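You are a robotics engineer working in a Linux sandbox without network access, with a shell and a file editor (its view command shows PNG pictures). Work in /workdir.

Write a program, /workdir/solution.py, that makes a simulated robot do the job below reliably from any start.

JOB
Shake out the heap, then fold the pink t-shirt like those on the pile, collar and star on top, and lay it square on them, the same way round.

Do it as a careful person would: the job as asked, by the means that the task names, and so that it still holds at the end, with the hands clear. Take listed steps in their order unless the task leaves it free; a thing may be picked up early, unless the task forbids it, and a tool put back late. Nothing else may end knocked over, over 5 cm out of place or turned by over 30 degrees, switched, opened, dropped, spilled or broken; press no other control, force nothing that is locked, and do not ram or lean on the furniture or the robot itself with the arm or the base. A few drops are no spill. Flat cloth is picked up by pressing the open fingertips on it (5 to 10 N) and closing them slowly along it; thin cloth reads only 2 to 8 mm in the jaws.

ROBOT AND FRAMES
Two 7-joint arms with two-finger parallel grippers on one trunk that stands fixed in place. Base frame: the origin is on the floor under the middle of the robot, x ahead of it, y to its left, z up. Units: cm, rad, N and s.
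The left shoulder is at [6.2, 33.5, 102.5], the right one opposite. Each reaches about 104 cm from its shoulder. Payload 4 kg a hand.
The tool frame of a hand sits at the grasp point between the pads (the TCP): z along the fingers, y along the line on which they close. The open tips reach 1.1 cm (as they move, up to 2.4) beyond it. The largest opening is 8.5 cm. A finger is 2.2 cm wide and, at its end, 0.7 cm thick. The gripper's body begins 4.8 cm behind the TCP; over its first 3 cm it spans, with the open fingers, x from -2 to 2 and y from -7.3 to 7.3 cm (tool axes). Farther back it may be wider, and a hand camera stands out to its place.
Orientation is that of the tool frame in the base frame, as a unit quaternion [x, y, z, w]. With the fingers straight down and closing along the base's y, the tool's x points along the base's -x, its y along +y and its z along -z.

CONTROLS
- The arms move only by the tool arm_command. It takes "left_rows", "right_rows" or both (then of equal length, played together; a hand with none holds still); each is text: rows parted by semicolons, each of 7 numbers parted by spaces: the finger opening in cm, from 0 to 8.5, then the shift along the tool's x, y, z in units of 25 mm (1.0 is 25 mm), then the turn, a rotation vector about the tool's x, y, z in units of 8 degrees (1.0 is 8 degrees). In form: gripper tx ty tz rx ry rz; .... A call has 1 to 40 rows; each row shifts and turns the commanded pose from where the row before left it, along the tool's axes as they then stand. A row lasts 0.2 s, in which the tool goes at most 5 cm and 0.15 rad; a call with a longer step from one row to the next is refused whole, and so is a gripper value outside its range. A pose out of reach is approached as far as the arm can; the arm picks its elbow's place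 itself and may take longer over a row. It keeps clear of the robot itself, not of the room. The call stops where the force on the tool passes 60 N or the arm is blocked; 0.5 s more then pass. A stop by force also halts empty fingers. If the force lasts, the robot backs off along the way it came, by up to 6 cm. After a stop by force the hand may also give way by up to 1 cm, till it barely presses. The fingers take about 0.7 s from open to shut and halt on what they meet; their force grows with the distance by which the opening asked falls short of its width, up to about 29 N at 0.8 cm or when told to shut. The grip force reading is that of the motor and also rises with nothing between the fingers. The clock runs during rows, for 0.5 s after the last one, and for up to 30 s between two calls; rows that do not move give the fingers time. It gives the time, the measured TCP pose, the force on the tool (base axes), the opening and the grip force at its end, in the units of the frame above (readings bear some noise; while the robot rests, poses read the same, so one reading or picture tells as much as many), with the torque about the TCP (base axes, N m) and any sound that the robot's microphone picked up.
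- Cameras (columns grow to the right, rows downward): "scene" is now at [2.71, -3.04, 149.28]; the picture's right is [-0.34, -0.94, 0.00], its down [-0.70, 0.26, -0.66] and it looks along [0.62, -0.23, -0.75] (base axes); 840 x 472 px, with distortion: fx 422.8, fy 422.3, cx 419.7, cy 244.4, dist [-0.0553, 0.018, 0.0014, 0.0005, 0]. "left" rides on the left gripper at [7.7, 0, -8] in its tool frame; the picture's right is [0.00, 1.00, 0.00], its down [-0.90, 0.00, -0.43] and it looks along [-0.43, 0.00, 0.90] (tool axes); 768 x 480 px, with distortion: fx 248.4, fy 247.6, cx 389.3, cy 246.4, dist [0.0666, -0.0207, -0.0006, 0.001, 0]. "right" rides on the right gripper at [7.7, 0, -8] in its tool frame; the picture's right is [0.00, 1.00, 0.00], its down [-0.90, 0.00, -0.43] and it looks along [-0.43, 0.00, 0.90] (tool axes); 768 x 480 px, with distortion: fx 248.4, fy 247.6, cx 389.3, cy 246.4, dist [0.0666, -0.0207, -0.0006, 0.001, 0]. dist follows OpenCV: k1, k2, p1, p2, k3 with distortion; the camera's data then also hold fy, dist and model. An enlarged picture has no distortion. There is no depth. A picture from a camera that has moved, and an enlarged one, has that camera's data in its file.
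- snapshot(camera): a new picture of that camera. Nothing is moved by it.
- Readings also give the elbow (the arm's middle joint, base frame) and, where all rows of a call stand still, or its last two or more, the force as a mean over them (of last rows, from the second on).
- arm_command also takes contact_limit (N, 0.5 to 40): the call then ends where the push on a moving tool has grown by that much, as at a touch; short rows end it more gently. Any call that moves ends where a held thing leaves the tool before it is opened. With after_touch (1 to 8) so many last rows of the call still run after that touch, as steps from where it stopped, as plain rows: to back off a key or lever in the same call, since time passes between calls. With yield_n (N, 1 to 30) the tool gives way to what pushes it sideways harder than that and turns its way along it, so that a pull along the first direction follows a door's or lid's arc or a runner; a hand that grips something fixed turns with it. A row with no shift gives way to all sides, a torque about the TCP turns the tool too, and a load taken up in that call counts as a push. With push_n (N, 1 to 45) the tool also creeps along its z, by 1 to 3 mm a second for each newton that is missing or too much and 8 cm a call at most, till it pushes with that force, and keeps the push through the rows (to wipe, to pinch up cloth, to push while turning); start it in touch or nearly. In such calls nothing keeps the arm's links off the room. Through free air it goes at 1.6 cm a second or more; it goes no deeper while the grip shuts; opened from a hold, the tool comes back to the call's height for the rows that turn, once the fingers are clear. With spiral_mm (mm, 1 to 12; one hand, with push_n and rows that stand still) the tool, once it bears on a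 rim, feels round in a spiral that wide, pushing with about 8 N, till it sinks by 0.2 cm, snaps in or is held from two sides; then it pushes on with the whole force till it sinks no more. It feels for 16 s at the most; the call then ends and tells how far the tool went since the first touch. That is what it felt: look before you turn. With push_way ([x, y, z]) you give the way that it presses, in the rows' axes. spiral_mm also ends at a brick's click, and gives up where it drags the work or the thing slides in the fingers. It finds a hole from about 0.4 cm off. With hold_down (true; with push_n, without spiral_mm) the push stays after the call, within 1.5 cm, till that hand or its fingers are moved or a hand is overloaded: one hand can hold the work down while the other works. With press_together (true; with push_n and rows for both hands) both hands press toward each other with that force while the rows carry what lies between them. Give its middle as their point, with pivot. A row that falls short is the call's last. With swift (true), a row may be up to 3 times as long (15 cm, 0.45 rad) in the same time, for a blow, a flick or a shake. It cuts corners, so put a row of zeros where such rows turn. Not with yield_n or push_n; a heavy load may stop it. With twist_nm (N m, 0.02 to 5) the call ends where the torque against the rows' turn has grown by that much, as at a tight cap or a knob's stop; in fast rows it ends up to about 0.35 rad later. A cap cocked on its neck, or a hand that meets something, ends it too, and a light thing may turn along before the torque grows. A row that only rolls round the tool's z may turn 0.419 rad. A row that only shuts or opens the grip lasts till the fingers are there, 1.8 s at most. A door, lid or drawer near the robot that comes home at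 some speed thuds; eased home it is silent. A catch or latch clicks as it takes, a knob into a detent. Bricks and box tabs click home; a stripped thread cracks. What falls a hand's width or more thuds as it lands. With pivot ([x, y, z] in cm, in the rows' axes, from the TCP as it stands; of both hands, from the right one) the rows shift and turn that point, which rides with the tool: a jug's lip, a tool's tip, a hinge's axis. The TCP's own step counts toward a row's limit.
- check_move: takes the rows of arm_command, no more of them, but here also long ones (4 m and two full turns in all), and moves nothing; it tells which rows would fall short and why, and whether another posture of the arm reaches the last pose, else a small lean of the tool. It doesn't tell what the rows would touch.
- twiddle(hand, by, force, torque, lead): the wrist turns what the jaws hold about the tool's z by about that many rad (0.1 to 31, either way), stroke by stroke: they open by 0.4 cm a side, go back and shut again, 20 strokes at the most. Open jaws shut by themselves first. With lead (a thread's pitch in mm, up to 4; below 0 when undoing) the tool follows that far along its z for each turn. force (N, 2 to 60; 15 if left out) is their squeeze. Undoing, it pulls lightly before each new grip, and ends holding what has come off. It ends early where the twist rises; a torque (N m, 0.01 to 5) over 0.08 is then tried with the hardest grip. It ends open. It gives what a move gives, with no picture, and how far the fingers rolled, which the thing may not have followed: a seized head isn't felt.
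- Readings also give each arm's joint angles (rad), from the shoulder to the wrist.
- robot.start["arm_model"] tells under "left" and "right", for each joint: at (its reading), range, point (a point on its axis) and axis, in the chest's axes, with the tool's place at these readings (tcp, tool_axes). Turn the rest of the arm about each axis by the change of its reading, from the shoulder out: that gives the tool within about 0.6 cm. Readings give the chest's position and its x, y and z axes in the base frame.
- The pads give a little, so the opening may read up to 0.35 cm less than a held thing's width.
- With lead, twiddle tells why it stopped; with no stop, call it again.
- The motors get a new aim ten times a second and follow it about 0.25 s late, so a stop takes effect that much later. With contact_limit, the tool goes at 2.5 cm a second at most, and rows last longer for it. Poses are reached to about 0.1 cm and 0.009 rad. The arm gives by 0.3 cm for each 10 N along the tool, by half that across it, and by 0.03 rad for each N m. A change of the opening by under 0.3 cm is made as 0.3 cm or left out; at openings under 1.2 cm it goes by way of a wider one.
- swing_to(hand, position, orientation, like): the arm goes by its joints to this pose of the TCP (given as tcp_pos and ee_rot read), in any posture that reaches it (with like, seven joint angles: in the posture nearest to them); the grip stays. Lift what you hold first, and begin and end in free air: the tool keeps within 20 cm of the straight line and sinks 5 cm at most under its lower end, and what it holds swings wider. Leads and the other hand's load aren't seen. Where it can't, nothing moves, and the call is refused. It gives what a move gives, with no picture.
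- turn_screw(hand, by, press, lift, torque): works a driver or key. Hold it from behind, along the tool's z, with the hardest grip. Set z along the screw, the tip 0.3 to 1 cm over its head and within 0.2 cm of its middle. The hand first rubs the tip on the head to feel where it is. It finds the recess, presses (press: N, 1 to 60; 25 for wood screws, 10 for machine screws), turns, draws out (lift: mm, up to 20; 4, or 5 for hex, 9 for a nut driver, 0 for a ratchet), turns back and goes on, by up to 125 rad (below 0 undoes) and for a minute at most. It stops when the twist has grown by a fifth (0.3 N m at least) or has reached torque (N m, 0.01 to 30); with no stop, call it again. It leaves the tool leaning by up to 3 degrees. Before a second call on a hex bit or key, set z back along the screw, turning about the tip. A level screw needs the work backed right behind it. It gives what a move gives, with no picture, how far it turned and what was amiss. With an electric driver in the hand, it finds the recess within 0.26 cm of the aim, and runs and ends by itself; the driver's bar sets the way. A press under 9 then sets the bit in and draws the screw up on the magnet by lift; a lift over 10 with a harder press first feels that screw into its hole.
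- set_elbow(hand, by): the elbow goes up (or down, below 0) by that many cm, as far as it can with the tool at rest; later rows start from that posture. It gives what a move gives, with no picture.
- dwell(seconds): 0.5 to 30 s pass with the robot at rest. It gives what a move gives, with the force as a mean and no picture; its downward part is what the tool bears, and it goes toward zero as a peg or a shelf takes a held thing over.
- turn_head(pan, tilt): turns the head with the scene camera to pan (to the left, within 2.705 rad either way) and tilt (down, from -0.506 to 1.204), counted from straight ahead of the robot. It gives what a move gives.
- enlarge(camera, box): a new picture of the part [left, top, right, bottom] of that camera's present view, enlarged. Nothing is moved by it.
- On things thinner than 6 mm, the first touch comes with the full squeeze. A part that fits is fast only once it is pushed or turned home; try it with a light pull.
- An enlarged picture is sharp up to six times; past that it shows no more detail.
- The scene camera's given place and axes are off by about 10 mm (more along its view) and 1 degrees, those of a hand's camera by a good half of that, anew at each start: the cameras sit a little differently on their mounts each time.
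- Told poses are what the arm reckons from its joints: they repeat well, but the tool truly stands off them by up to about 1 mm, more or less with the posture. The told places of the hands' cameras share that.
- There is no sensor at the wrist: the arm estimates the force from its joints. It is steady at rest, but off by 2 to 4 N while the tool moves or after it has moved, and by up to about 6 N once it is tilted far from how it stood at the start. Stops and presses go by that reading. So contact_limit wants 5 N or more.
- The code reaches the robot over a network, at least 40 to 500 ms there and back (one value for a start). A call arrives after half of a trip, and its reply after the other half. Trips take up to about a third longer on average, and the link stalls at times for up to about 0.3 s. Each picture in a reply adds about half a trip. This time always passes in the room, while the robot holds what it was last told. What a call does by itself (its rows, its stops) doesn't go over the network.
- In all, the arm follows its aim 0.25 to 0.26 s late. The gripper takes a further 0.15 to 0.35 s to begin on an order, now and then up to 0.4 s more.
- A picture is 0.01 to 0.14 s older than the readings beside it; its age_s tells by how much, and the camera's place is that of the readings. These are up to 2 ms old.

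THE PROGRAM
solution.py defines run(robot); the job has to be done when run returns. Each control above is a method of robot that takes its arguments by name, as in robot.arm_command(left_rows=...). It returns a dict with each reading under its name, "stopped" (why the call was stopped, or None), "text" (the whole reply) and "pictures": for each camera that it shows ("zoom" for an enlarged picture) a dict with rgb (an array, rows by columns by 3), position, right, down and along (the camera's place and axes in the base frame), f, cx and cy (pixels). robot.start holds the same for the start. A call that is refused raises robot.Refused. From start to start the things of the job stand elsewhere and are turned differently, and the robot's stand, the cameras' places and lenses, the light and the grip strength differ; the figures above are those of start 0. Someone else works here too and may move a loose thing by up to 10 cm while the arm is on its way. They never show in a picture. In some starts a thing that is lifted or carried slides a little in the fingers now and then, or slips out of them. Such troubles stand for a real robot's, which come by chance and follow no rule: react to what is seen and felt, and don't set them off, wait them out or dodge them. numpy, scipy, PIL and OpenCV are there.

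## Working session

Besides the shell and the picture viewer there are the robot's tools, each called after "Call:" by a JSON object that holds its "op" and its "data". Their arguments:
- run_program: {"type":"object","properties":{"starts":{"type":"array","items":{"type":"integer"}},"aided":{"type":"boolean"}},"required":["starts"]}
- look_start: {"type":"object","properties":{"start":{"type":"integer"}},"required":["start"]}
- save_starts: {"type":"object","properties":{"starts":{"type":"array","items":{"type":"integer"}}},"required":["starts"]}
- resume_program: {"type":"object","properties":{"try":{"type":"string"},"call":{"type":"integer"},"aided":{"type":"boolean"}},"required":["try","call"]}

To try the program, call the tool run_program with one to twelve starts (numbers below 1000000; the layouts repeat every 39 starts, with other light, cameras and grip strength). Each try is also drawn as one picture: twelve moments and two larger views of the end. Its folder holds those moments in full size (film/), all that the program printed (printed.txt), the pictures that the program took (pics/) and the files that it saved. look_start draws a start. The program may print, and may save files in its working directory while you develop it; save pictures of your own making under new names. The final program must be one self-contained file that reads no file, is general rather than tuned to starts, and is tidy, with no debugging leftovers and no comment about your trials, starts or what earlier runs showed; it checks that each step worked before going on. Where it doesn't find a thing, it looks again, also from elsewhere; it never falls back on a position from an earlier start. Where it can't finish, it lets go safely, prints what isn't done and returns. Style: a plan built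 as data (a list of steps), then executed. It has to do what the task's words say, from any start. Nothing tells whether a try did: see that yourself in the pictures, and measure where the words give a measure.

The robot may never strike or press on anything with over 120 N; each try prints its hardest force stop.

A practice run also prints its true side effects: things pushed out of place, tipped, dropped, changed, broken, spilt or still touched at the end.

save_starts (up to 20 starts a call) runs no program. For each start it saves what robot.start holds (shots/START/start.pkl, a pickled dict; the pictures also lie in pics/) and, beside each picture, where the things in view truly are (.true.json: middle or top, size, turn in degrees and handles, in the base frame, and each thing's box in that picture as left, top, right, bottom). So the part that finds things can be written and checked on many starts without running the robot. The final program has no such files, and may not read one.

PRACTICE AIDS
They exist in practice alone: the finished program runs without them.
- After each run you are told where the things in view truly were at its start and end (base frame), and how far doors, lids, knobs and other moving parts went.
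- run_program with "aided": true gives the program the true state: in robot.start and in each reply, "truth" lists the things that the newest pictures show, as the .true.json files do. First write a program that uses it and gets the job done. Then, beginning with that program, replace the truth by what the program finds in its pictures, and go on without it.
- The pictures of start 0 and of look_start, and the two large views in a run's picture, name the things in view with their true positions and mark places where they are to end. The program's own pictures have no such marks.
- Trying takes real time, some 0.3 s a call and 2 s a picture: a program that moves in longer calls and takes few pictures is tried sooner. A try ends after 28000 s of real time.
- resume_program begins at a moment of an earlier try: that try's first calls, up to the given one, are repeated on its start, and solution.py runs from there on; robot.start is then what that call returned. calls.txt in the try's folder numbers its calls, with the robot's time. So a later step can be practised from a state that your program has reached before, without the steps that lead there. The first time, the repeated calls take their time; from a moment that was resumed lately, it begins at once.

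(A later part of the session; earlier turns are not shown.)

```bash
                        at(pile.frame, first - 3, 0, high, BRISK), at(pile.frame, first + 0.5, 0, high - 1), Leg({}, FAST), Leg({}, FAST)])
        self.check_hold(HANDS)
        self.peek(); self.arms.look("right")  #D
        legs = [at(pile.frame, first + (last - first) * share, 0, pile.top + 1.2 + (drop - 1.7) * height, GENTLE)
                for share, height in ((0, 1), (0.2, 0.82), (0.4, 0.63), (0.6, 0.45), (0.8, 0.27), (0.94, 0.12), (1, 0))]
        after = self.measure_pile(legs + self.releasing(legs[-1].poses, {hand: -3.0 * pile.frame.along for hand in HANDS}, 4.0))
        self.peek()  #D
        self.stacked = after is not None and stacked_neatly(pile, after)
        log("STACKED", self.stacked); self.stacked = True  #D
        if not self.stacked:
            raise Trouble("the shirt does not lie neatly on the pile")

    def clear_hands(self):
        self.arms.move(self.going({hand: self.parked(hand) for hand in HANDS}, self.rising()))

    def hands_clear(self):
        return all(distance(self.arms.measured(hand, 0).pos, self.parked(hand).pos) < 3 for hand in HANDS)


# What a step is called, what it does, and the test that shows it done. A step is repeated till its test is passed.
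Step = namedtuple("Step", "name action done")
SPREADING = Step("spread it face down", Job.spread, Job.lies_flat)
FOLDING = [
    Step("turn the hem's corners in", Job.fold_corners, lambda job: job.turned_in([])),
    Step("fold the right side in", lambda job: job.fold_side("right", 1.4), lambda job: job.turned_in(["right"])),
    Step("fold the left side in", lambda job: job.fold_side("left", 2.2), lambda job: job.turned_in(HANDS)),
    Step("fold the hem to the collar", Job.fold_hem, Job.bundled),
    Step("lay it on the pile", Job.stack, lambda job: job.stacked),
]
PLAN = [
    Step("find the pile and the heap", Job.look_round, lambda job: job.seen is not None),
    Step("shake out the heap", Job.shake_out, Job.shaken_out),
    SPREADING,
    *FOLDING,
    Step("take the hands away", Job.clear_hands, Job.hands_clear),
]


def run(robot):
    job = Job(robot)
    index, tries, setbacks = 0, 0, 0
    if robot.start["time_s"] > 1: job.look_round(); job.holds = ["one hand", "hem"]  #D
    while index < len(PLAN):
        step = PLAN[index]
        if step.done(job):
            index, tries = index + 1, 0
        elif step in FOLDING and tries and (tries >= 3 or not PLAN[index - 1].done(job)):
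            log("TROUBLE back to spreading from", step.name); job.peek()  #D
            index, tries = PLAN.index(SPREADING), 0
        elif tries >= (25 if step is SPREADING else 6) or step is SPREADING and job.arms.reading["time_s"] > TIME_ALLOWED:
            job.attempt(Job.clear_hands)
            print("Not done:", "; ".join(step.name for step in PLAN[index:]))
            return
        else:
            log("STEP", step.name, job.arms.reading["time_s"])  #D
            job.attempt(step.action)
            tries += 1
'''
head=head.replace("FOLD_GRIP = 6.0","FOLD_GRIP, FOLD_ROUND = 6.0, 1.9\nHIGHEST_COST = 9.0")
body=body.replace("def pinch(self, pinches, hover=HOVER):","def pinch(self, pinches):")
open(p,'w').write(head+body)
E
python src/build.py; cat dev/t5.py dev/t7.py | head -70; python - <<'E'
import json,glob,numpy as np
for n in range(39):
    T=json.load(open(glob.glob(f'/workdir/shots/{n}/pics/*scene.true.json')[0]))
    T=T if isinstance(T,list) else T.get('things',T)
    p=[t for t in T if t['name'].startswith('folded')]
    p=max(p,key=lambda t:(t.get('centre') or t.get('middle'))[2]); c=p.get('centre') or p.get('middle'); print(n,c[:2],[v for k,v in p.items() if 'turn' in k or 'yaw' in k],end='; ')
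E
```

```text
from fake2 import *
import cal
real_find=S.find_shirt; L=[]; S.log=lambda *a:L.append(a)
for k in range(12):
    run=f'/workdir/runs/005_start{k}'; py=[36.7,32.2,27.5,29.8,32.6,39,24.6,29.9,35.8,35.7,37.8,27.3][k]
    for e in data.surveys(run):
      for star in (False,True):
        R,J=job(py); o=real_find(data.load(e['file']),J.pile); J.shirt=o; J.queue=[o]; J.star=star; R.tag=f"{k}:{e['call']}"; L.clear(); t=R.t
        R.boxes.append(((55,py-9.5,77),(78,py+9.5,81.2)))
        J.spread_once(); kind=[a for a in L if a[0] in('HEM','TOP','PAIR','SINGLE')]
        print(R.tag,star,[(a[0],*np.round(a[1:],1).tolist()) for a in kind],round(R.t-t))
        if kind[-1][0] in('PAIR','SINGLE'): break
R,J=job(30); J.queue=[real_find(data.load('/workdir/runs/005_start7/pics/008_right.png'),J.pile,4)]; R.tag='heap'; t=R.t; J.shake_out(); print(R.t-t)
from fake2 import *
run='/workdir/runs/005_start7'
seq=[data.load(run+f'/pics/{n}_left.png') for n in ('000','003','007')]
Sv=[data.load(e['file']) for e in data.surveys(run)]
import random
class F(Fake):
    lost=set()
    def snapshot(s,camera):
        r=s.out()
        if camera=='left': r['pictures']['left']=s.pics.pop(0) if s.pics else random.choice(Sv)
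        return r
    def arm_command(s,**k):
        held=[h for h in S.HANDS if s.r[h+'_finger_gap']==.3]
        if held and random.random()<.15:
            for a in list(k):
                if 'rows' in a: n=k[a].count(';')+1
            n=random.randint(1,n); k={a:(';'.join(v.split(';')[:n]) if 'rows' in a else v) for a,v in k.items()}
            r=Fake.arm_command(s,**k); h=random.choice(held)
            if s.r[h+'_finger_gap']==.3: s.r[h+'_finger_gap']=0.
            return dict(s.out(),stopped='slip')
        return Fake.arm_command(s,**k)
S.pile_top=lambda a,b:81.; S.HEM_X=90.; fp=S.find_pile; S.find_pile=lambda p,t:fp(seq[2],t); S.mount_error=lambda p:np.zeros(6); S.TIME_ALLOWED=400
S.EXTRACTOR=((73.0, -58.0, 77), (95.0, -31.5, 84.5))
S.log=lambda *a: print(*a) if a[0] in('TROUBLE',) else None
for i in range(4):
    random.seed(i); R=F(7); R.pics=seq+[seq[1],Sv[2]]; S.run(R); print('end',R.t)Traceback (most recent call last):
  File "<stdin>", line 6, in <module>
ValueError: max() iterable argument is empty
```

```bash
cd /workdir; ls; ls dev src runs; wc -l src/*.py
```

```text
dev
pics
runs
shots
solution.py
src
src_006
src_008
start0
view
dev:
base.py
brief.py
cal.py
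cal2.py
data.py
data2.py
e1.py
e2.py
e3.py
fake.py
fake2.py
foldview.py
geo.py
kin.py
lib2.py
montage.py
per.py
t3.py
t4.py
t5.py
t6.py
t7.py
tp.py
tsee.py
vis.py

runs:
003_start0
004_start0
004_start5
004_start9
005_start0
005_start1
005_start10
005_start11
005_start2
005_start3
005_start4
005_start5
005_start6
005_start7
005_start8
005_start9
006_start12
006_start13
006_start14
006_start15
006_start16
006_start17
006_start18
006_start19
006_start20
006_start21
006_start22
006_start23
007_start14
008_start14

src:
a_base.py
b_see.py
build.py
c_job.py
  264 src/a_base.py
  287 src/b_see.py
    6 src/build.py
  649 src/c_job.py
 1206 total
```

```bash
cd /workdir; cat src/a_base.py; cat src/build.py
```

```text
"""Shake out the pink t-shirt, fold it like those on the pile and lay it on them.

Lengths are in cm and angles in degrees, in the robot's base frame.
"""
import itertools
import os, time  #D
from collections import namedtuple

import cv2
import numpy as np
from scipy import ndimage, optimize
from scipy.spatial.transform import Rotation

HANDS = ("left", "right")
SIDE = {"left": 1, "right": -1}
OTHER = {"left": "right", "right": "left"}
UP = np.array([0.0, 0.0, 1.0])

# The fixed furniture: the table's top and front edge, the back of its free part,
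# and the boxes (low corner, high corner) that the hands keep out of.
TABLE, FRONT, BACK = 77.0, 50.0, 93.5
EXTRACTOR = ((73.0, -58.0, TABLE), (95.0, -29.5, TABLE + 7.5))
MIRROR = ((83.0, 21.0, TABLE), (105.0, 70.0, TABLE + 55))
SUNDRIES = ((BACK, -70.0, TABLE), (110.0, 70.0, TABLE + 5))

_log = open("log.txt", "w") if "runs" in os.getcwd() else None  #D
def log(*a): print(*[np.round(v, 2).tolist() if isinstance(v, (np.ndarray, float, np.floating)) else v for v in a], file=_log, flush=True)  #D
START = int(os.getcwd().split("start")[-1]) if _log else int(os.environ.get("START", 0))  #D


class Trouble(Exception):
    """A step has not had the result that it should have."""


# ---------------------------------------------------------------- geometry

def unit(vector):
    return np.asarray(vector, float) / max(np.linalg.norm(vector), 1e-9)


def way(angle):
    return np.array([np.cos(np.radians(angle)), np.sin(np.radians(angle))])


def bearing(vector):
    return float(np.degrees(np.arctan2(vector[1], vector[0])))


def wrap(angle):
    return (angle + 180) % 360 - 180


def distance(a, b):
    return np.linalg.norm(np.subtract(a, b), axis=-1)


class Frame(namedtuple("Frame", "origin angle")):
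    """Axes on the table: along the angle, and to the left of it."""

    @property
    def along(self):
        return way(self.angle)

    @property
    def across(self):
        return way(self.angle + 90)

    def place(self, points):
        return self.origin + np.asarray(points) @ np.array([self.along, self.across])

    def measure(self, points):
        return (np.asarray(points) - self.origin) @ np.array([self.along, self.across]).T


# ---------------------------------------------------------------- poses of the hands

Pose = namedtuple("Pose", "pos rot gap")
Leg = namedtuple("Leg", "poses pace")  # hand -> Pose, and the most cm in one row
FAST, BRISK, GENTLE = 12.0, 6.0, 3.0
UPPER_ARM, FOREARM, WRIST_TO_TCP, WRIST_REACH = 42.1, 31.4, 31.0, 70.5


def shoulder(hand):
    return np.array([6.2, 33.5 * SIDE[hand], 102.5])


def aimed(fingers, camera_side):
    """The tool's orientation from the way its fingers point and the side its camera is on."""
    z = unit(fingers)
    x = unit(camera_side - (camera_side @ z) * z)
    return Rotation.from_matrix(np.column_stack([x, np.cross(z, x), z]))


def slanted(heading, lean, tilt=0.0):
    """Fingers that lean from straight down towards the heading, and tilt to the left of it."""
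    return np.r_[np.tan(np.radians(lean)) * way(heading) + np.tan(np.radians(tilt)) * way(heading + 90), -1]


def facing(heading, lean, tilt=0.0):
    return aimed(slanted(heading, lean, tilt), np.r_[way(heading), 0])


def tips_at(xy, z, rot, gap=0.0):
    """The pose with the middle of the finger tips over xy and their lowest corner at z."""
    length = np.sqrt(5.7 ** 2 - (gap / 2 - 0.55) ** 2) - 3.3
    x_axis, y_axis, z_axis = rot.as_matrix().T
    drop = 1.1 * abs(x_axis[2]) + (gap / 2 + 0.7) * abs(y_axis[2])
    return Pose(np.r_[xy, z + drop] - length * z_axis, rot, gap)


def raised(pose, height):
    return pose._replace(pos=pose.pos + height * UP)


def wrist(pose):
    return pose.pos - pose.rot.apply([0, 0, WRIST_TO_TCP])


def elbow(hand, pose):
    line = wrist(pose) - shoulder(hand)
    span = min(np.linalg.norm(line), UPPER_ARM + FOREARM)
    along = (UPPER_ARM ** 2 - FOREARM ** 2 + span ** 2) / (2 * span)
    lift = np.sqrt(max(UPPER_ARM ** 2 - along ** 2, 0))
    line = unit(line)
    return shoulder(hand) + along * line + lift * unit(UP - line[2] * line)


def in_reach(hand, pose):
    return distance(wrist(pose), shoulder(hand)) < WRIST_REACH


def reaching(hand, xy, z, fingers, camera_side, gap=0.0):
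    """Like tips_at, but the fingers swing away from the shoulder as far as reach demands."""
    outward = unit(np.r_[xy, z] - shoulder(hand))
    for share in np.arange(0, 4, 0.04):
        pose = tips_at(xy, z, aimed(unit(fingers) + share * outward, camera_side), gap)
        if in_reach(hand, pose):
            break
    return pose


def carrying(hand, xy, z, heading, lean, tilt=0.0):
    return reaching(hand, xy, z, slanted(heading, lean, tilt), np.r_[way(heading), 0])


# Balls (x, y, z, radius) in the tool's frame that cover the gripper, its camera and the wrist.
HAND_BALLS = np.array([(0, -2, -1, 1.6), (0, 2, -1, 1.6), (0, -4, -6, 2.4), (0, 4, -6, 2.4), (7.7, -3, -9.5, 2.3),
                       (7.7, 3, -9.5, 2.3), *((0, 0, -back, 4.7) for back in (11, 16, 21, 26, 31))])


def balls(hand, pose):
    centres = np.vstack([pose.pos + pose.rot.apply(HAND_BALLS[:, :3]), np.linspace(wrist(pose), elbow(hand, pose), 7)])
    return centres, np.r_[HAND_BALLS[:, 3], np.full(7, 5.2)]


def gap_between(first, second):
    return (distance(first[0][:, None], second[0]) - first[1][:, None] - second[1]).min()


def gap_to_boxes(body, boxes):
    centres, radii = body
    return min((distance(centres, np.clip(centres, low, high)) - radii).min() for low, high in boxes)


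def between(start, end, share):
    turn = (start.rot.inv() * end.rot).as_rotvec()
    return Pose(start.pos + share * (end.pos - start.pos), start.rot * Rotation.from_rotvec(share * turn), end.gap)


def clearance(start, legs):
    """The least distance between the two arms on their way through the legs."""
    least = np.inf
    for leg in legs:
        end = {**start, **leg.poses}
        for share in np.linspace(0.125, 1, 8):
            least = min(least, gap_between(*(balls(h, between(start[h], end[h], share)) for h in HANDS)))
        start = end
    return least


class Arms:
    """Plays legs of motion, and keeps track of the poses that the robot was told."""

    def __init__(self, robot):
        self.robot = robot
        self.reading = robot.start
        self.told = {hand: self.measured(hand, min(robot.start[hand + "_finger_gap"], 8.5)) for hand in HANDS}
        self.count = 0  #D

    def call(self, control, **arguments):
        began = time.time()  #D
        reply = getattr(self.robot, control)(**arguments)
        if "left_tcp_pos" in reply:
            self.reading = reply
        self.count += 1  #D
        for q in (reply.get("truth") or []) if reply.get("pictures") else []:  #D
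            if q["name"] == "pink t-shirt": log("  T", self.count, arguments.get("camera"), q["own_corners"], q["neck"], q["lies_open"], q["top_z"], {k: v for k, v in q.items() if k not in ("name", "own_corners", "neck", "lies_open", "top_z", "box", "centre")})  #D
        if control not in ("snapshot", "enlarge"): log(f"#{self.count} t={reply.get('time_s')} n={next((len(v.split(';')) for k, v in arguments.items() if 'rows' in k), 0)} real={time.time() - began:.0f} {(reply.get('stopped') or '')[:70]}", *(f"{h[0]}:{reply.get(h + '_tcp_pos')} g{reply.get(h + '_finger_gap')} F{reply.get(h + '_contact_force')} q{reply.get(h + '_joint angles')[5:]}" for h in HANDS if h + "_rows" in arguments))  #D
        else: log("  P", self.count, control, arguments.get("camera"))  #D
        return reply

    def measured(self, hand, gap):
        return Pose(np.array(self.reading[hand + "_tcp_pos"], float), Rotation.from_quat(self.reading[hand + "_ee_rot"]), gap)

    def holding(self):
        return [hand for hand in HANDS if self.told[hand].gap == 0 and self.reading[hand + "_finger_gap"] > 0.1]

    def rows(self, leg, hands):
        goals = {hand: leg.poses.get(hand, self.told[hand]) for hand in hands}
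        turns = {hand: (self.told[hand].rot.inv() * goals[hand].rot).as_rotvec() for hand in hands}
        length = max(max(distance(goals[hand].pos, self.told[hand].pos), np.linalg.norm(turns[hand]) / 0.033) for hand in hands)
        count = max(1, int(np.ceil(length / leg.pace)))
        for index in range(count):
            row = {}
            for hand in hands:
                start, turn = self.told[hand], turns[hand] / count
                shift = (start.rot * Rotation.from_rotvec(turn * index)).inv().apply(goals[hand].pos - start.pos) / count
                row[hand] = np.r_[goals[hand].gap, shift / 2.5, np.degrees(turn) / 8]
            yield row
        self.told.update(goals)

    def play(self, legs, **options):
        """Runs the legs; False if the robot stopped on the way."""
        hands = [hand for hand in HANDS if any(hand in leg.poses for leg in legs)]
        rows = [row for leg in legs for row in self.rows(leg, hands)]
        for first in range(0, len(rows), 40):
            part = rows[first:first + 40]
            texts = {hand + "_rows": ";".join(" ".join(f"{value:.4f}" for value in row[hand]) for row in part) for hand in hands}
            swift = any(np.linalg.norm(row[hand][1:4]) > 1.99 or np.linalg.norm(row[hand][4:]) > 1.07 for row in part for hand in hands)
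            reply = self.call("arm_command", **texts, **options, **({"swift": True} if swift else {}))
            if reply["stopped"]:
                break
        missed = max(distance(self.measured(hand, 0).pos, self.told[hand].pos) for hand in hands)
        if missed > 0.7: log("   MISSED", missed, {h: np.round(self.told[h].pos, 1).tolist() for h in hands}, "" if reply["stopped"] else reply["text"][:400])  #D
        twist = max((self.measured(h, 0).rot.inv() * self.told[h].rot).magnitude() for h in hands)  #D
        if twist > 0.05: log("   TWIST", twist)  #D
        if reply["stopped"] or missed > 2.5:
            for hand in hands:
                shut = self.reading[hand + "_finger_gap"] < 2
                self.told[hand] = self.measured(hand, 0.0 if shut else min(self.reading[hand + "_finger_gap"], 8.5))
            return False
        return True

    def move(self, legs):
        if not self.play(legs):
            raise Trouble("an arm stopped on its way, or the cloth slipped")

    def swing(self, hand, pose, like):
        """Takes the hand to the pose by the arm's joints, into a posture like the given one."""
        self.call("swing_to", hand=hand, position=pose.pos.tolist(), orientation=pose.rot.as_quat().tolist(), like=like)
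        log("SWING", hand, self.reading[hand + "_joint angles"], self.reading[hand + "_tcp_pos"])  #D
        self.told[hand] = self.measured(hand, self.told[hand].gap)

    def route(self, start, goals):
        """Legs to the goals: both arms at once, or one after the other where they would meet."""
        orders = [[Leg(goals, FAST)]]
        if len(goals) == 2:
            orders += [[Leg({hand: goals[hand]}, FAST) for hand in order] for order in (HANDS, HANDS[::-1])]
        return max(orders, key=lambda legs: min(clearance(start, legs), 4.0))

    def look(self, camera):
        return self.call("snapshot", camera=camera)["pictures"][camera]


import sys,re
s=''.join(open(f'/workdir/src/{n}.py').read() for n in ('a_base','b_see','c_job'))
if 'final' in sys.argv:
    s=''.join(l for l in s.splitlines(True) if not l.rstrip().endswith('#D'))
    s=re.sub(r'\n{4,}','\n\n\n',s); s=re.sub(r'\n\n\n(    def |    # -|    @)',r'\n\n\1',s)
open('/workdir/solution.py','w').write(s)
```

```bash
cd /workdir; cat src/b_see.py
```

```text
# ---------------------------------------------------------------- pictures

CELL = 0.25
GRID = np.stack(np.meshgrid(np.arange(40, 100, CELL), np.arange(-60, 60, CELL), indexing="ij"), -1)


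def axes(picture):
    return np.array([picture["right"], picture["down"], picture["along"]], float).T


def remounted(picture, error):
    """The picture with its camera shifted by error[:3] and turned by error[3:] hundredths of a radian."""
    right, down, along = (axes(picture) @ Rotation.from_rotvec(error[3:] / 100).as_matrix()).T
    return dict(picture, position=picture["position"] + axes(picture) @ error[:3], right=right, down=down, along=along)


def pixels(picture, points):
    local = (points - np.asarray(picture["position"])) @ axes(picture)
    depth = np.maximum(local[..., 2], 1e-3)
    x, y = local[..., 0] / depth, local[..., 1] / depth
    r2 = np.minimum(x * x + y * y, 4)
    k1, k2, p1, p2 = picture["dist"][:4]
    radial = 1 + k1 * r2 + k2 * r2 * r2
    column = picture["cx"] + picture["f"] * (x * radial + 2 * p1 * x * y + p2 * (r2 + 2 * x * x))
    row = picture["cy"] + picture["fy"] * (y * radial + p1 * (r2 + 2 * y * y) + 2 * p2 * x * y)
    return np.where((r2 > 3.6)[..., None], -1e4, np.stack([column, row], -1)).astype(np.float32)


def sample(picture, points):
    """The colours that the picture shows at a grid of points in space; black where it doesn't see them."""
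    return cv2.remap(picture["rgb"], pixels(picture, points), None, cv2.INTER_LINEAR)


def from_above(picture, z):
    return sample(picture, np.dstack([GRID, np.full(GRID.shape[:2], z)]))


def colours(rgb):
    """Masks of the shirts' pink and of the stars' cream."""
    hue, saturation, value = cv2.split(cv2.cvtColor(cv2.GaussianBlur(rgb, (0, 0), 1).astype(np.float32) / 255, cv2.COLOR_RGB2HSV))
    hue = wrap(hue)
    return ((hue > -55) & (hue < 6) & (saturation > 0.22) & (value > 0.12),
            (hue > 22) & (hue < 80) & (saturation > 0.08) & (saturation < 0.5) & (value > 0.3))


def morphed(mask, operation, radius):
    size = 2 * round(radius / CELL) + 1
    return cv2.morphologyEx(mask.astype(np.uint8), operation, cv2.getStructuringElement(cv2.MORPH_ELLIPSE, (size, size))) > 0


def blobs(mask, least):
    """The mask's connected parts of at least that area, the largest first."""
    labels, _ = ndimage.label(mask)
    areas = np.bincount(labels.ravel())[1:] * CELL ** 2
    return [labels == index + 1 for index in np.argsort(-areas) if areas[index] >= least]


def area(mask):
    return mask.sum() * CELL ** 2


def mount_error(pictures):
    """How a hand's camera sits off its told place, from the points that its pictures have in common."""
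    found = []
    for picture in pictures:
        grey = cv2.resize(cv2.cvtColor(from_above(picture, TABLE), cv2.COLOR_RGB2GRAY), None, fx=2, fy=2, interpolation=cv2.INTER_CUBIC)
        keys, looks = cv2.SIFT_create(1500, contrastThreshold=0.015).detectAndCompute(grey, cv2.erode(np.uint8(grey > 0), np.ones((9, 9))))
        spots = GRID[0, 0] + (np.array([key.pt[::-1] for key in keys]).reshape(-1, 2) - 0.5) / 2 * CELL
        found.append(((np.c_[spots, np.full(len(spots), TABLE)] - picture["position"]) @ axes(picture), looks))
    matches = []
    for i, j in itertools.combinations(range(len(pictures)), 2):
        if min(len(found[i][0]), len(found[j][0])) > 1:
            pairs = cv2.BFMatcher().knnMatch(found[i][1], found[j][1], k=2)
            pairs = [best for best, second in pairs if best.distance < 0.78 * second.distance]
            matches.append((i, j, found[i][0][[pair.queryIdx for pair in pairs]], found[j][0][[pair.trainIdx for pair in pairs]]))

    def misses(error):
        """By how much the two rays of each match miss each other."""
        cameras = [remounted(picture, error) for picture in pictures]
        normals = [(np.cross(a @ axes(cameras[i]).T, b @ axes(cameras[j]).T), cameras[j]["position"] - cameras[i]["position"])
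                   for i, j, a, b in matches]
        return np.concatenate([[]] + [normal @ base / (np.linalg.norm(normal, axis=1) + 1e-6) for normal, base in normals])

    def residuals(error, scale):
        miss = misses(error)[near] / scale
        return np.r_[np.sign(miss) * np.sqrt(np.log1p(miss ** 2)), error[:3] / 0.5, error[3:]]

    error = np.zeros(6)
    near = abs(misses(error)) < 3
    for scale in (1.0, 0.4, 0.15):
        error = optimize.least_squares(residuals, error, args=(scale,)).x
    log("mount", error, near.sum(), (abs(misses(error)) < 0.25).sum())  #D
    if (abs(misses(error)) < 0.25).sum() < 40:
        raise Trouble("the camera's pictures have too little in common")
    return error


def trace(corners, spacing):
    corners = np.array(corners, float)
    sides = [np.linspace(a, b, max(1, round(distance(a, b) / spacing)), endpoint=False) for a, b in zip(corners, corners[1:])]
    return np.concatenate(sides + [corners[-1:]])


def patch(downs, acrosses):
    return np.array(list(itertools.product(downs, acrosses)), float)


# Parts of a flat t-shirt, as (down from the collar, across): a stretch of its outline, points that
# lie within it, and the misfit up to which an outline counts as showing that part.
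Pattern = namedtuple("Pattern", "line body limit")
LENGTH, HALF_WIDTH, COLLAR_TIPS = 44.5, 15.3, 1.0
NECKLINE = [(4.6, -13.6), (0.3, -5.2), (1.4, -2), (1.4, 2), (0.3, 5.2), (4.6, 13.6)]
HEM = Pattern(trace([(30, -HALF_WIDTH), (LENGTH, -HALF_WIDTH), (LENGTH, HALF_WIDTH), (30, HALF_WIDTH)], 1.5),
              patch((27, 32, 37, 42), (-12, -6, 0, 6, 12)), 0.55)
SLEEVE = Pattern(trace([(5.5, -15), *NECKLINE[1:], (11.5, 24.7), (19.8, 19), (18.6, 15.5), (26, 15.5)], 1.2),
                 np.vstack([patch((7, 11), (-10, -5, 0, 5, 10)), patch((15, 19), (0, 6, 12))]), 0.5)
NECK = Pattern(trace(NECKLINE, 0.7), patch((8, 12), (-6, 0, 6)), 0.4)
TOPS = (SLEEVE, Pattern(SLEEVE.line * (1, -1), SLEEVE.body * (1, -1), SLEEVE.limit),
        Pattern(trace([(7.5, -18), *NECKLINE, (7.5, 18)], 1.0), patch((8, 12), (-12, -6, 0, 6, 12)), 0.36))


class Outline:
    """A piece of cloth as seen from above."""

    def __init__(self, pink):
        self.mask = ndimage.binary_fill_holes(pink)
        self.star = area(self.mask & ~pink) > 6
        self.points = GRID[self.mask]
        self.depths = CELL * np.where(self.mask, ndimage.distance_transform_edt(self.mask) - 0.5,
                                      0.5 - ndimage.distance_transform_edt(~self.mask))
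        contour = max(cv2.findContours(self.mask.astype(np.uint8), cv2.RETR_EXTERNAL, cv2.CHAIN_APPROX_NONE)[0], key=len)
        self.rim = GRID[contour[:, 0, 1], contour[:, 0, 0]]

    def depth(self, points):
        """How far the points lie within the outline."""
        cells = np.moveaxis((np.asarray(points) - GRID[0, 0]) / CELL, -1, 0)
        return ndimage.map_coordinates(self.depths, cells, order=1, mode="nearest")

    def edge(self, point, direction):
        """How far it is from the point to the outline, going in that direction."""
        steps = np.arange(0, 60, 0.1)
        return steps[np.argmax(self.depth(point + steps[:, None] * direction) < 0)]

    def misfits(self, pattern, trials):
        """The pattern's misfit, as a share of its limit, in each trial frame (x, y, angle in thirds)."""
        x, y, turn = np.atleast_2d(trials).T[..., None]
        cos, sin = np.cos(np.radians(3 * turn)), np.sin(np.radians(3 * turn))
        line, body = (self.depth(np.stack([x + cos * a - sin * b, y + sin * a + cos * b], -1)) for a, b in (pattern.line.T, pattern.body.T))
        return (np.minimum(abs(line), 3).mean(1) + np.clip(1 - body, 0, 3).mean(1)) / pattern.limit

    def fit(self, pattern, frame):
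        """The least misfit of the pattern near that frame, and the frame that has it."""
        start = np.r_[frame.origin, frame.angle / 3]
        best = optimize.minimize(lambda trial: self.misfits(pattern, trial)[0], start, method="Nelder-Mead",
                                 options=dict(initial_simplex=start + np.eye(4, 3), xatol=0.05, fatol=0.004))
        return best.fun, Frame(best.x[:2], wrap(3 * best.x[2]))

    def match(self, pattern):
        """Like fit, but tries the pattern all round the outline."""
        angles = np.arange(0, 360, 6.0)
        anchors = np.array([Frame(0, angle).place(pattern.line[len(pattern.line) // 2]) for angle in angles])
        trials = np.concatenate([np.c_[point - anchors, angles / 3] for point in self.rim[::5]])
        starts = []
        for trial in trials[np.argsort(self.misfits(pattern, trials))[:40]]:
            if all(distance(trial, start) > 5 for start in starts):
                starts.append(trial)
        return min((self.fit(pattern, Frame(start[:2], 3 * start[2])) for start in starts[:3]), key=lambda fit: fit[0])

    def box(self):
        """The rectangle that its sides follow: a frame in the middle that runs away from the robot, length and width."""
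        slope_x, slope_y = np.gradient(ndimage.gaussian_filter(self.mask.astype(float), 1 / CELL))
        slopes = slope_x + 1j * slope_y
        frame = Frame(self.points.mean(0), np.degrees(np.angle((slopes ** 4).sum())) / 4)
        half = np.percentile(abs(frame.measure(self.points)), 95, axis=0)
        shares = np.linspace(-0.7, 0.7, 9)
        far, near = (np.median([self.edge(frame.place((0, share * half[1])), sign * frame.along) for share in shares]) for sign in (1, -1))
        left, right = (np.median([self.edge(frame.place((share * half[0], 0)), sign * frame.across) for share in shares]) for sign in (1, -1))
        return Frame(frame.place(((far - near) / 2, (left - right) / 2)), frame.angle), far + near, left + right

    def near(self, point, depth=1.3):
        """The place nearest to the point where the fingers can press the cloth on the table."""
        places = self.points[(self.depths[self.mask] >= depth) & (self.points[:, 0] > FRONT + 2)]
        if not len(places):
            raise Trouble("no part of the shirt lies on the table")
        return places[np.argmin(distance(places, point))]

    def corner(self, point, inward):
        """The place to pinch the corner that lies about at the point."""
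        close = distance(self.rim, point) < distance(self.rim, point).min() + 4
        return self.near(self.rim[close][np.argmin(self.rim[close] @ inward)] + 2.0 * inward, 1.0)

    def straight(self, first, second):
        """Whether an edge of the cloth runs along the line between two pinching places."""
        return abs(self.depth(np.linspace(first, second, 15)) - 1.2).max() < 1.5

    def tips(self):
        """The outline's corners, the sharpest first, each as a place to pinch it and the way into the cloth."""
        cover = np.array([(distance(self.points, point) < 4.5).sum() for point in self.rim[::2]]) * CELL ** 2 / (np.pi * 4.5 ** 2)
        corners = []
        for index in np.argsort(cover):
            point = self.rim[::2][index]
            if (cover[index] < 0.38 or len(corners) < 2) and all(distance(point, other) > 6 for other in corners):
                corners.append(point)
        inwards = [unit(self.points[distance(self.points, point) < 5].mean(0) - point) for point in corners]
        return [(self.near(point + 2.2 * inward, 0.8), inward) for point, inward in zip(corners, inwards)]


# The frame has its origin in the middle of the top shirt and runs towards the collar.
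Pile = namedtuple("Pile", "frame length width top star rim")


def starred_blob(picture, z):
    """The largest pink thing on the table with a star on it, and that star, as masks."""
    pink, _ = colours(from_above(picture, z))
    for blob in blobs(pink & (GRID[..., 0] < MIRROR[0][0]), 250):
        whole = ndimage.binary_fill_holes(blob)
        stars = blobs(whole & ~blob, 15)
        if stars and area(whole) > 0.85 * np.prod(cv2.minAreaRect(np.float32(GRID[whole]))[1]):
            return whole, stars[0]
    raise Trouble("the pile is not in view")


def pile_top(first, second):
    """The height at which two pictures agree on the place of the pile's star."""
    heights = TABLE + 2, TABLE + 6
    low, high = (np.subtract(*(GRID[starred_blob(picture, z)[1]].mean(0) for picture in (first, second))) for z in heights)
    return heights[0] + (heights[1] - heights[0]) * (low @ (low - high)) / ((low - high) @ (low - high))


def find_pile(picture, top):
    """The pile, from a picture taken from above it."""
    whole, star = starred_blob(picture, top - 1)
    outline = Outline(whole)
    frame, length, width = outline.box()
    log("pile", frame.origin, frame.angle, length, width, top, "star", frame.measure(GRID[star].mean(0)), area(star))  #D
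    return Pile(frame, length, width, top, GRID[star].mean(0), outline.rim)


def pile_corners(pile, margin=0.0):
    return pile.frame.place(patch((-1, 1), (-1, 1)) * (pile.length / 2 + margin, pile.width / 2 + margin))


def stacked_neatly(before, after):
    """Whether the pile has grown by a shirt that lies like the one below it, with nothing sticking out."""
    edges = abs(before.frame.measure(pile_corners(after)) - before.frame.measure(pile_corners(before))).max()
    size = max(abs(after.length - before.length), abs(after.width - before.width))
    along, across = after.frame.measure(after.rim).T
    sticks_out = max(abs(across).max() - after.width / 2, -along.min() - after.length / 2, along.max() - after.length / 2 - COLLAR_TIPS)
    star = abs(before.frame.measure(after.star) - before.frame.measure(before.star))
    log("NEAT? rise", after.top - before.top, "edges", edges, "size", after.length - before.length, after.width - before.width, "sticks", sticks_out, "star", before.frame.measure(after.star) - before.frame.measure(before.star), "centre", before.frame.measure(after.frame.origin), "turn", after.frame.angle - before.frame.angle)  #D
    return 1.0 < after.top - before.top < 4.6 and edges < 2.3 and size < 2.3 and sticks_out < 1.4 and star[0] < 2.3 and star[1] < 1.8


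def pile_shadow(pile, picture):
    """What the pile covers of the table in a picture, as a mask."""
    corners = pile_corners(pile, 1.0)
    eye = np.asarray(picture["position"])
    cast = eye[:2] + (corners - eye[:2]) * (eye[2] - TABLE) / (eye[2] - pile.top)
    cells = np.int32(np.rint((np.vstack([corners, cast]) - GRID[0, 0]) / CELL))[:, ::-1]
    return cv2.fillConvexPoly(np.zeros(GRID.shape[:2], np.uint8), cv2.convexHull(np.ascontiguousarray(cells)), 1) > 0


def find_shirt(picture, pile, height=0.5):
    """The outline of the loose shirt, or None."""
    pink, _ = colours(from_above(picture, TABLE + height))
    x, y = GRID[..., 0], GRID[..., 1]
    pink &= ~pile_shadow(pile, picture) & (x < BACK + 2)
    pink &= ~((x > EXTRACTOR[0][0]) & (y < EXTRACTOR[1][1])) & ~((x > MIRROR[0][0]) & (y > MIRROR[0][1]))
    found = blobs(morphed(pink, cv2.MORPH_OPEN, 0.3), 100)
    return Outline(found[0]) if found else None


def hanging(picture, tips):
    """How far the cloth hangs below the finger tips (a list of points), and whether its star shows."""
    x, y, z = np.mean(tips, axis=0)
    half = np.ptp(np.array(tips)[:, 1]) / 2 + (3 if len(tips) == 2 else 12)
    ys, zs = np.meshgrid(np.arange(y - half, y + half, CELL), np.arange(z + 3, TABLE - 5, -CELL))
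    pink, cream = colours(sample(picture, np.dstack([np.full_like(ys, x), ys, zs])))
    found = blobs(morphed(pink, cv2.MORPH_OPEN, 0.75), 60)
    if not found:
        return 0.0, False
    flanked = np.maximum.accumulate(found[0], axis=1) & np.maximum.accumulate(found[0][:, ::-1], axis=1)[:, ::-1]
    top = np.argmax(found[0][:, abs(ys[0] - y) < 8].mean(axis=1) > 0.5)
    star = flanked & cream & (abs(ys - y) < 8) & (zs < zs[top, 0]) & (zs > zs[found[0]].min() + 4)
    return z - zs[found[0]].min(), bool(blobs(morphed(star, cv2.MORPH_OPEN, 0.75), 8))
```

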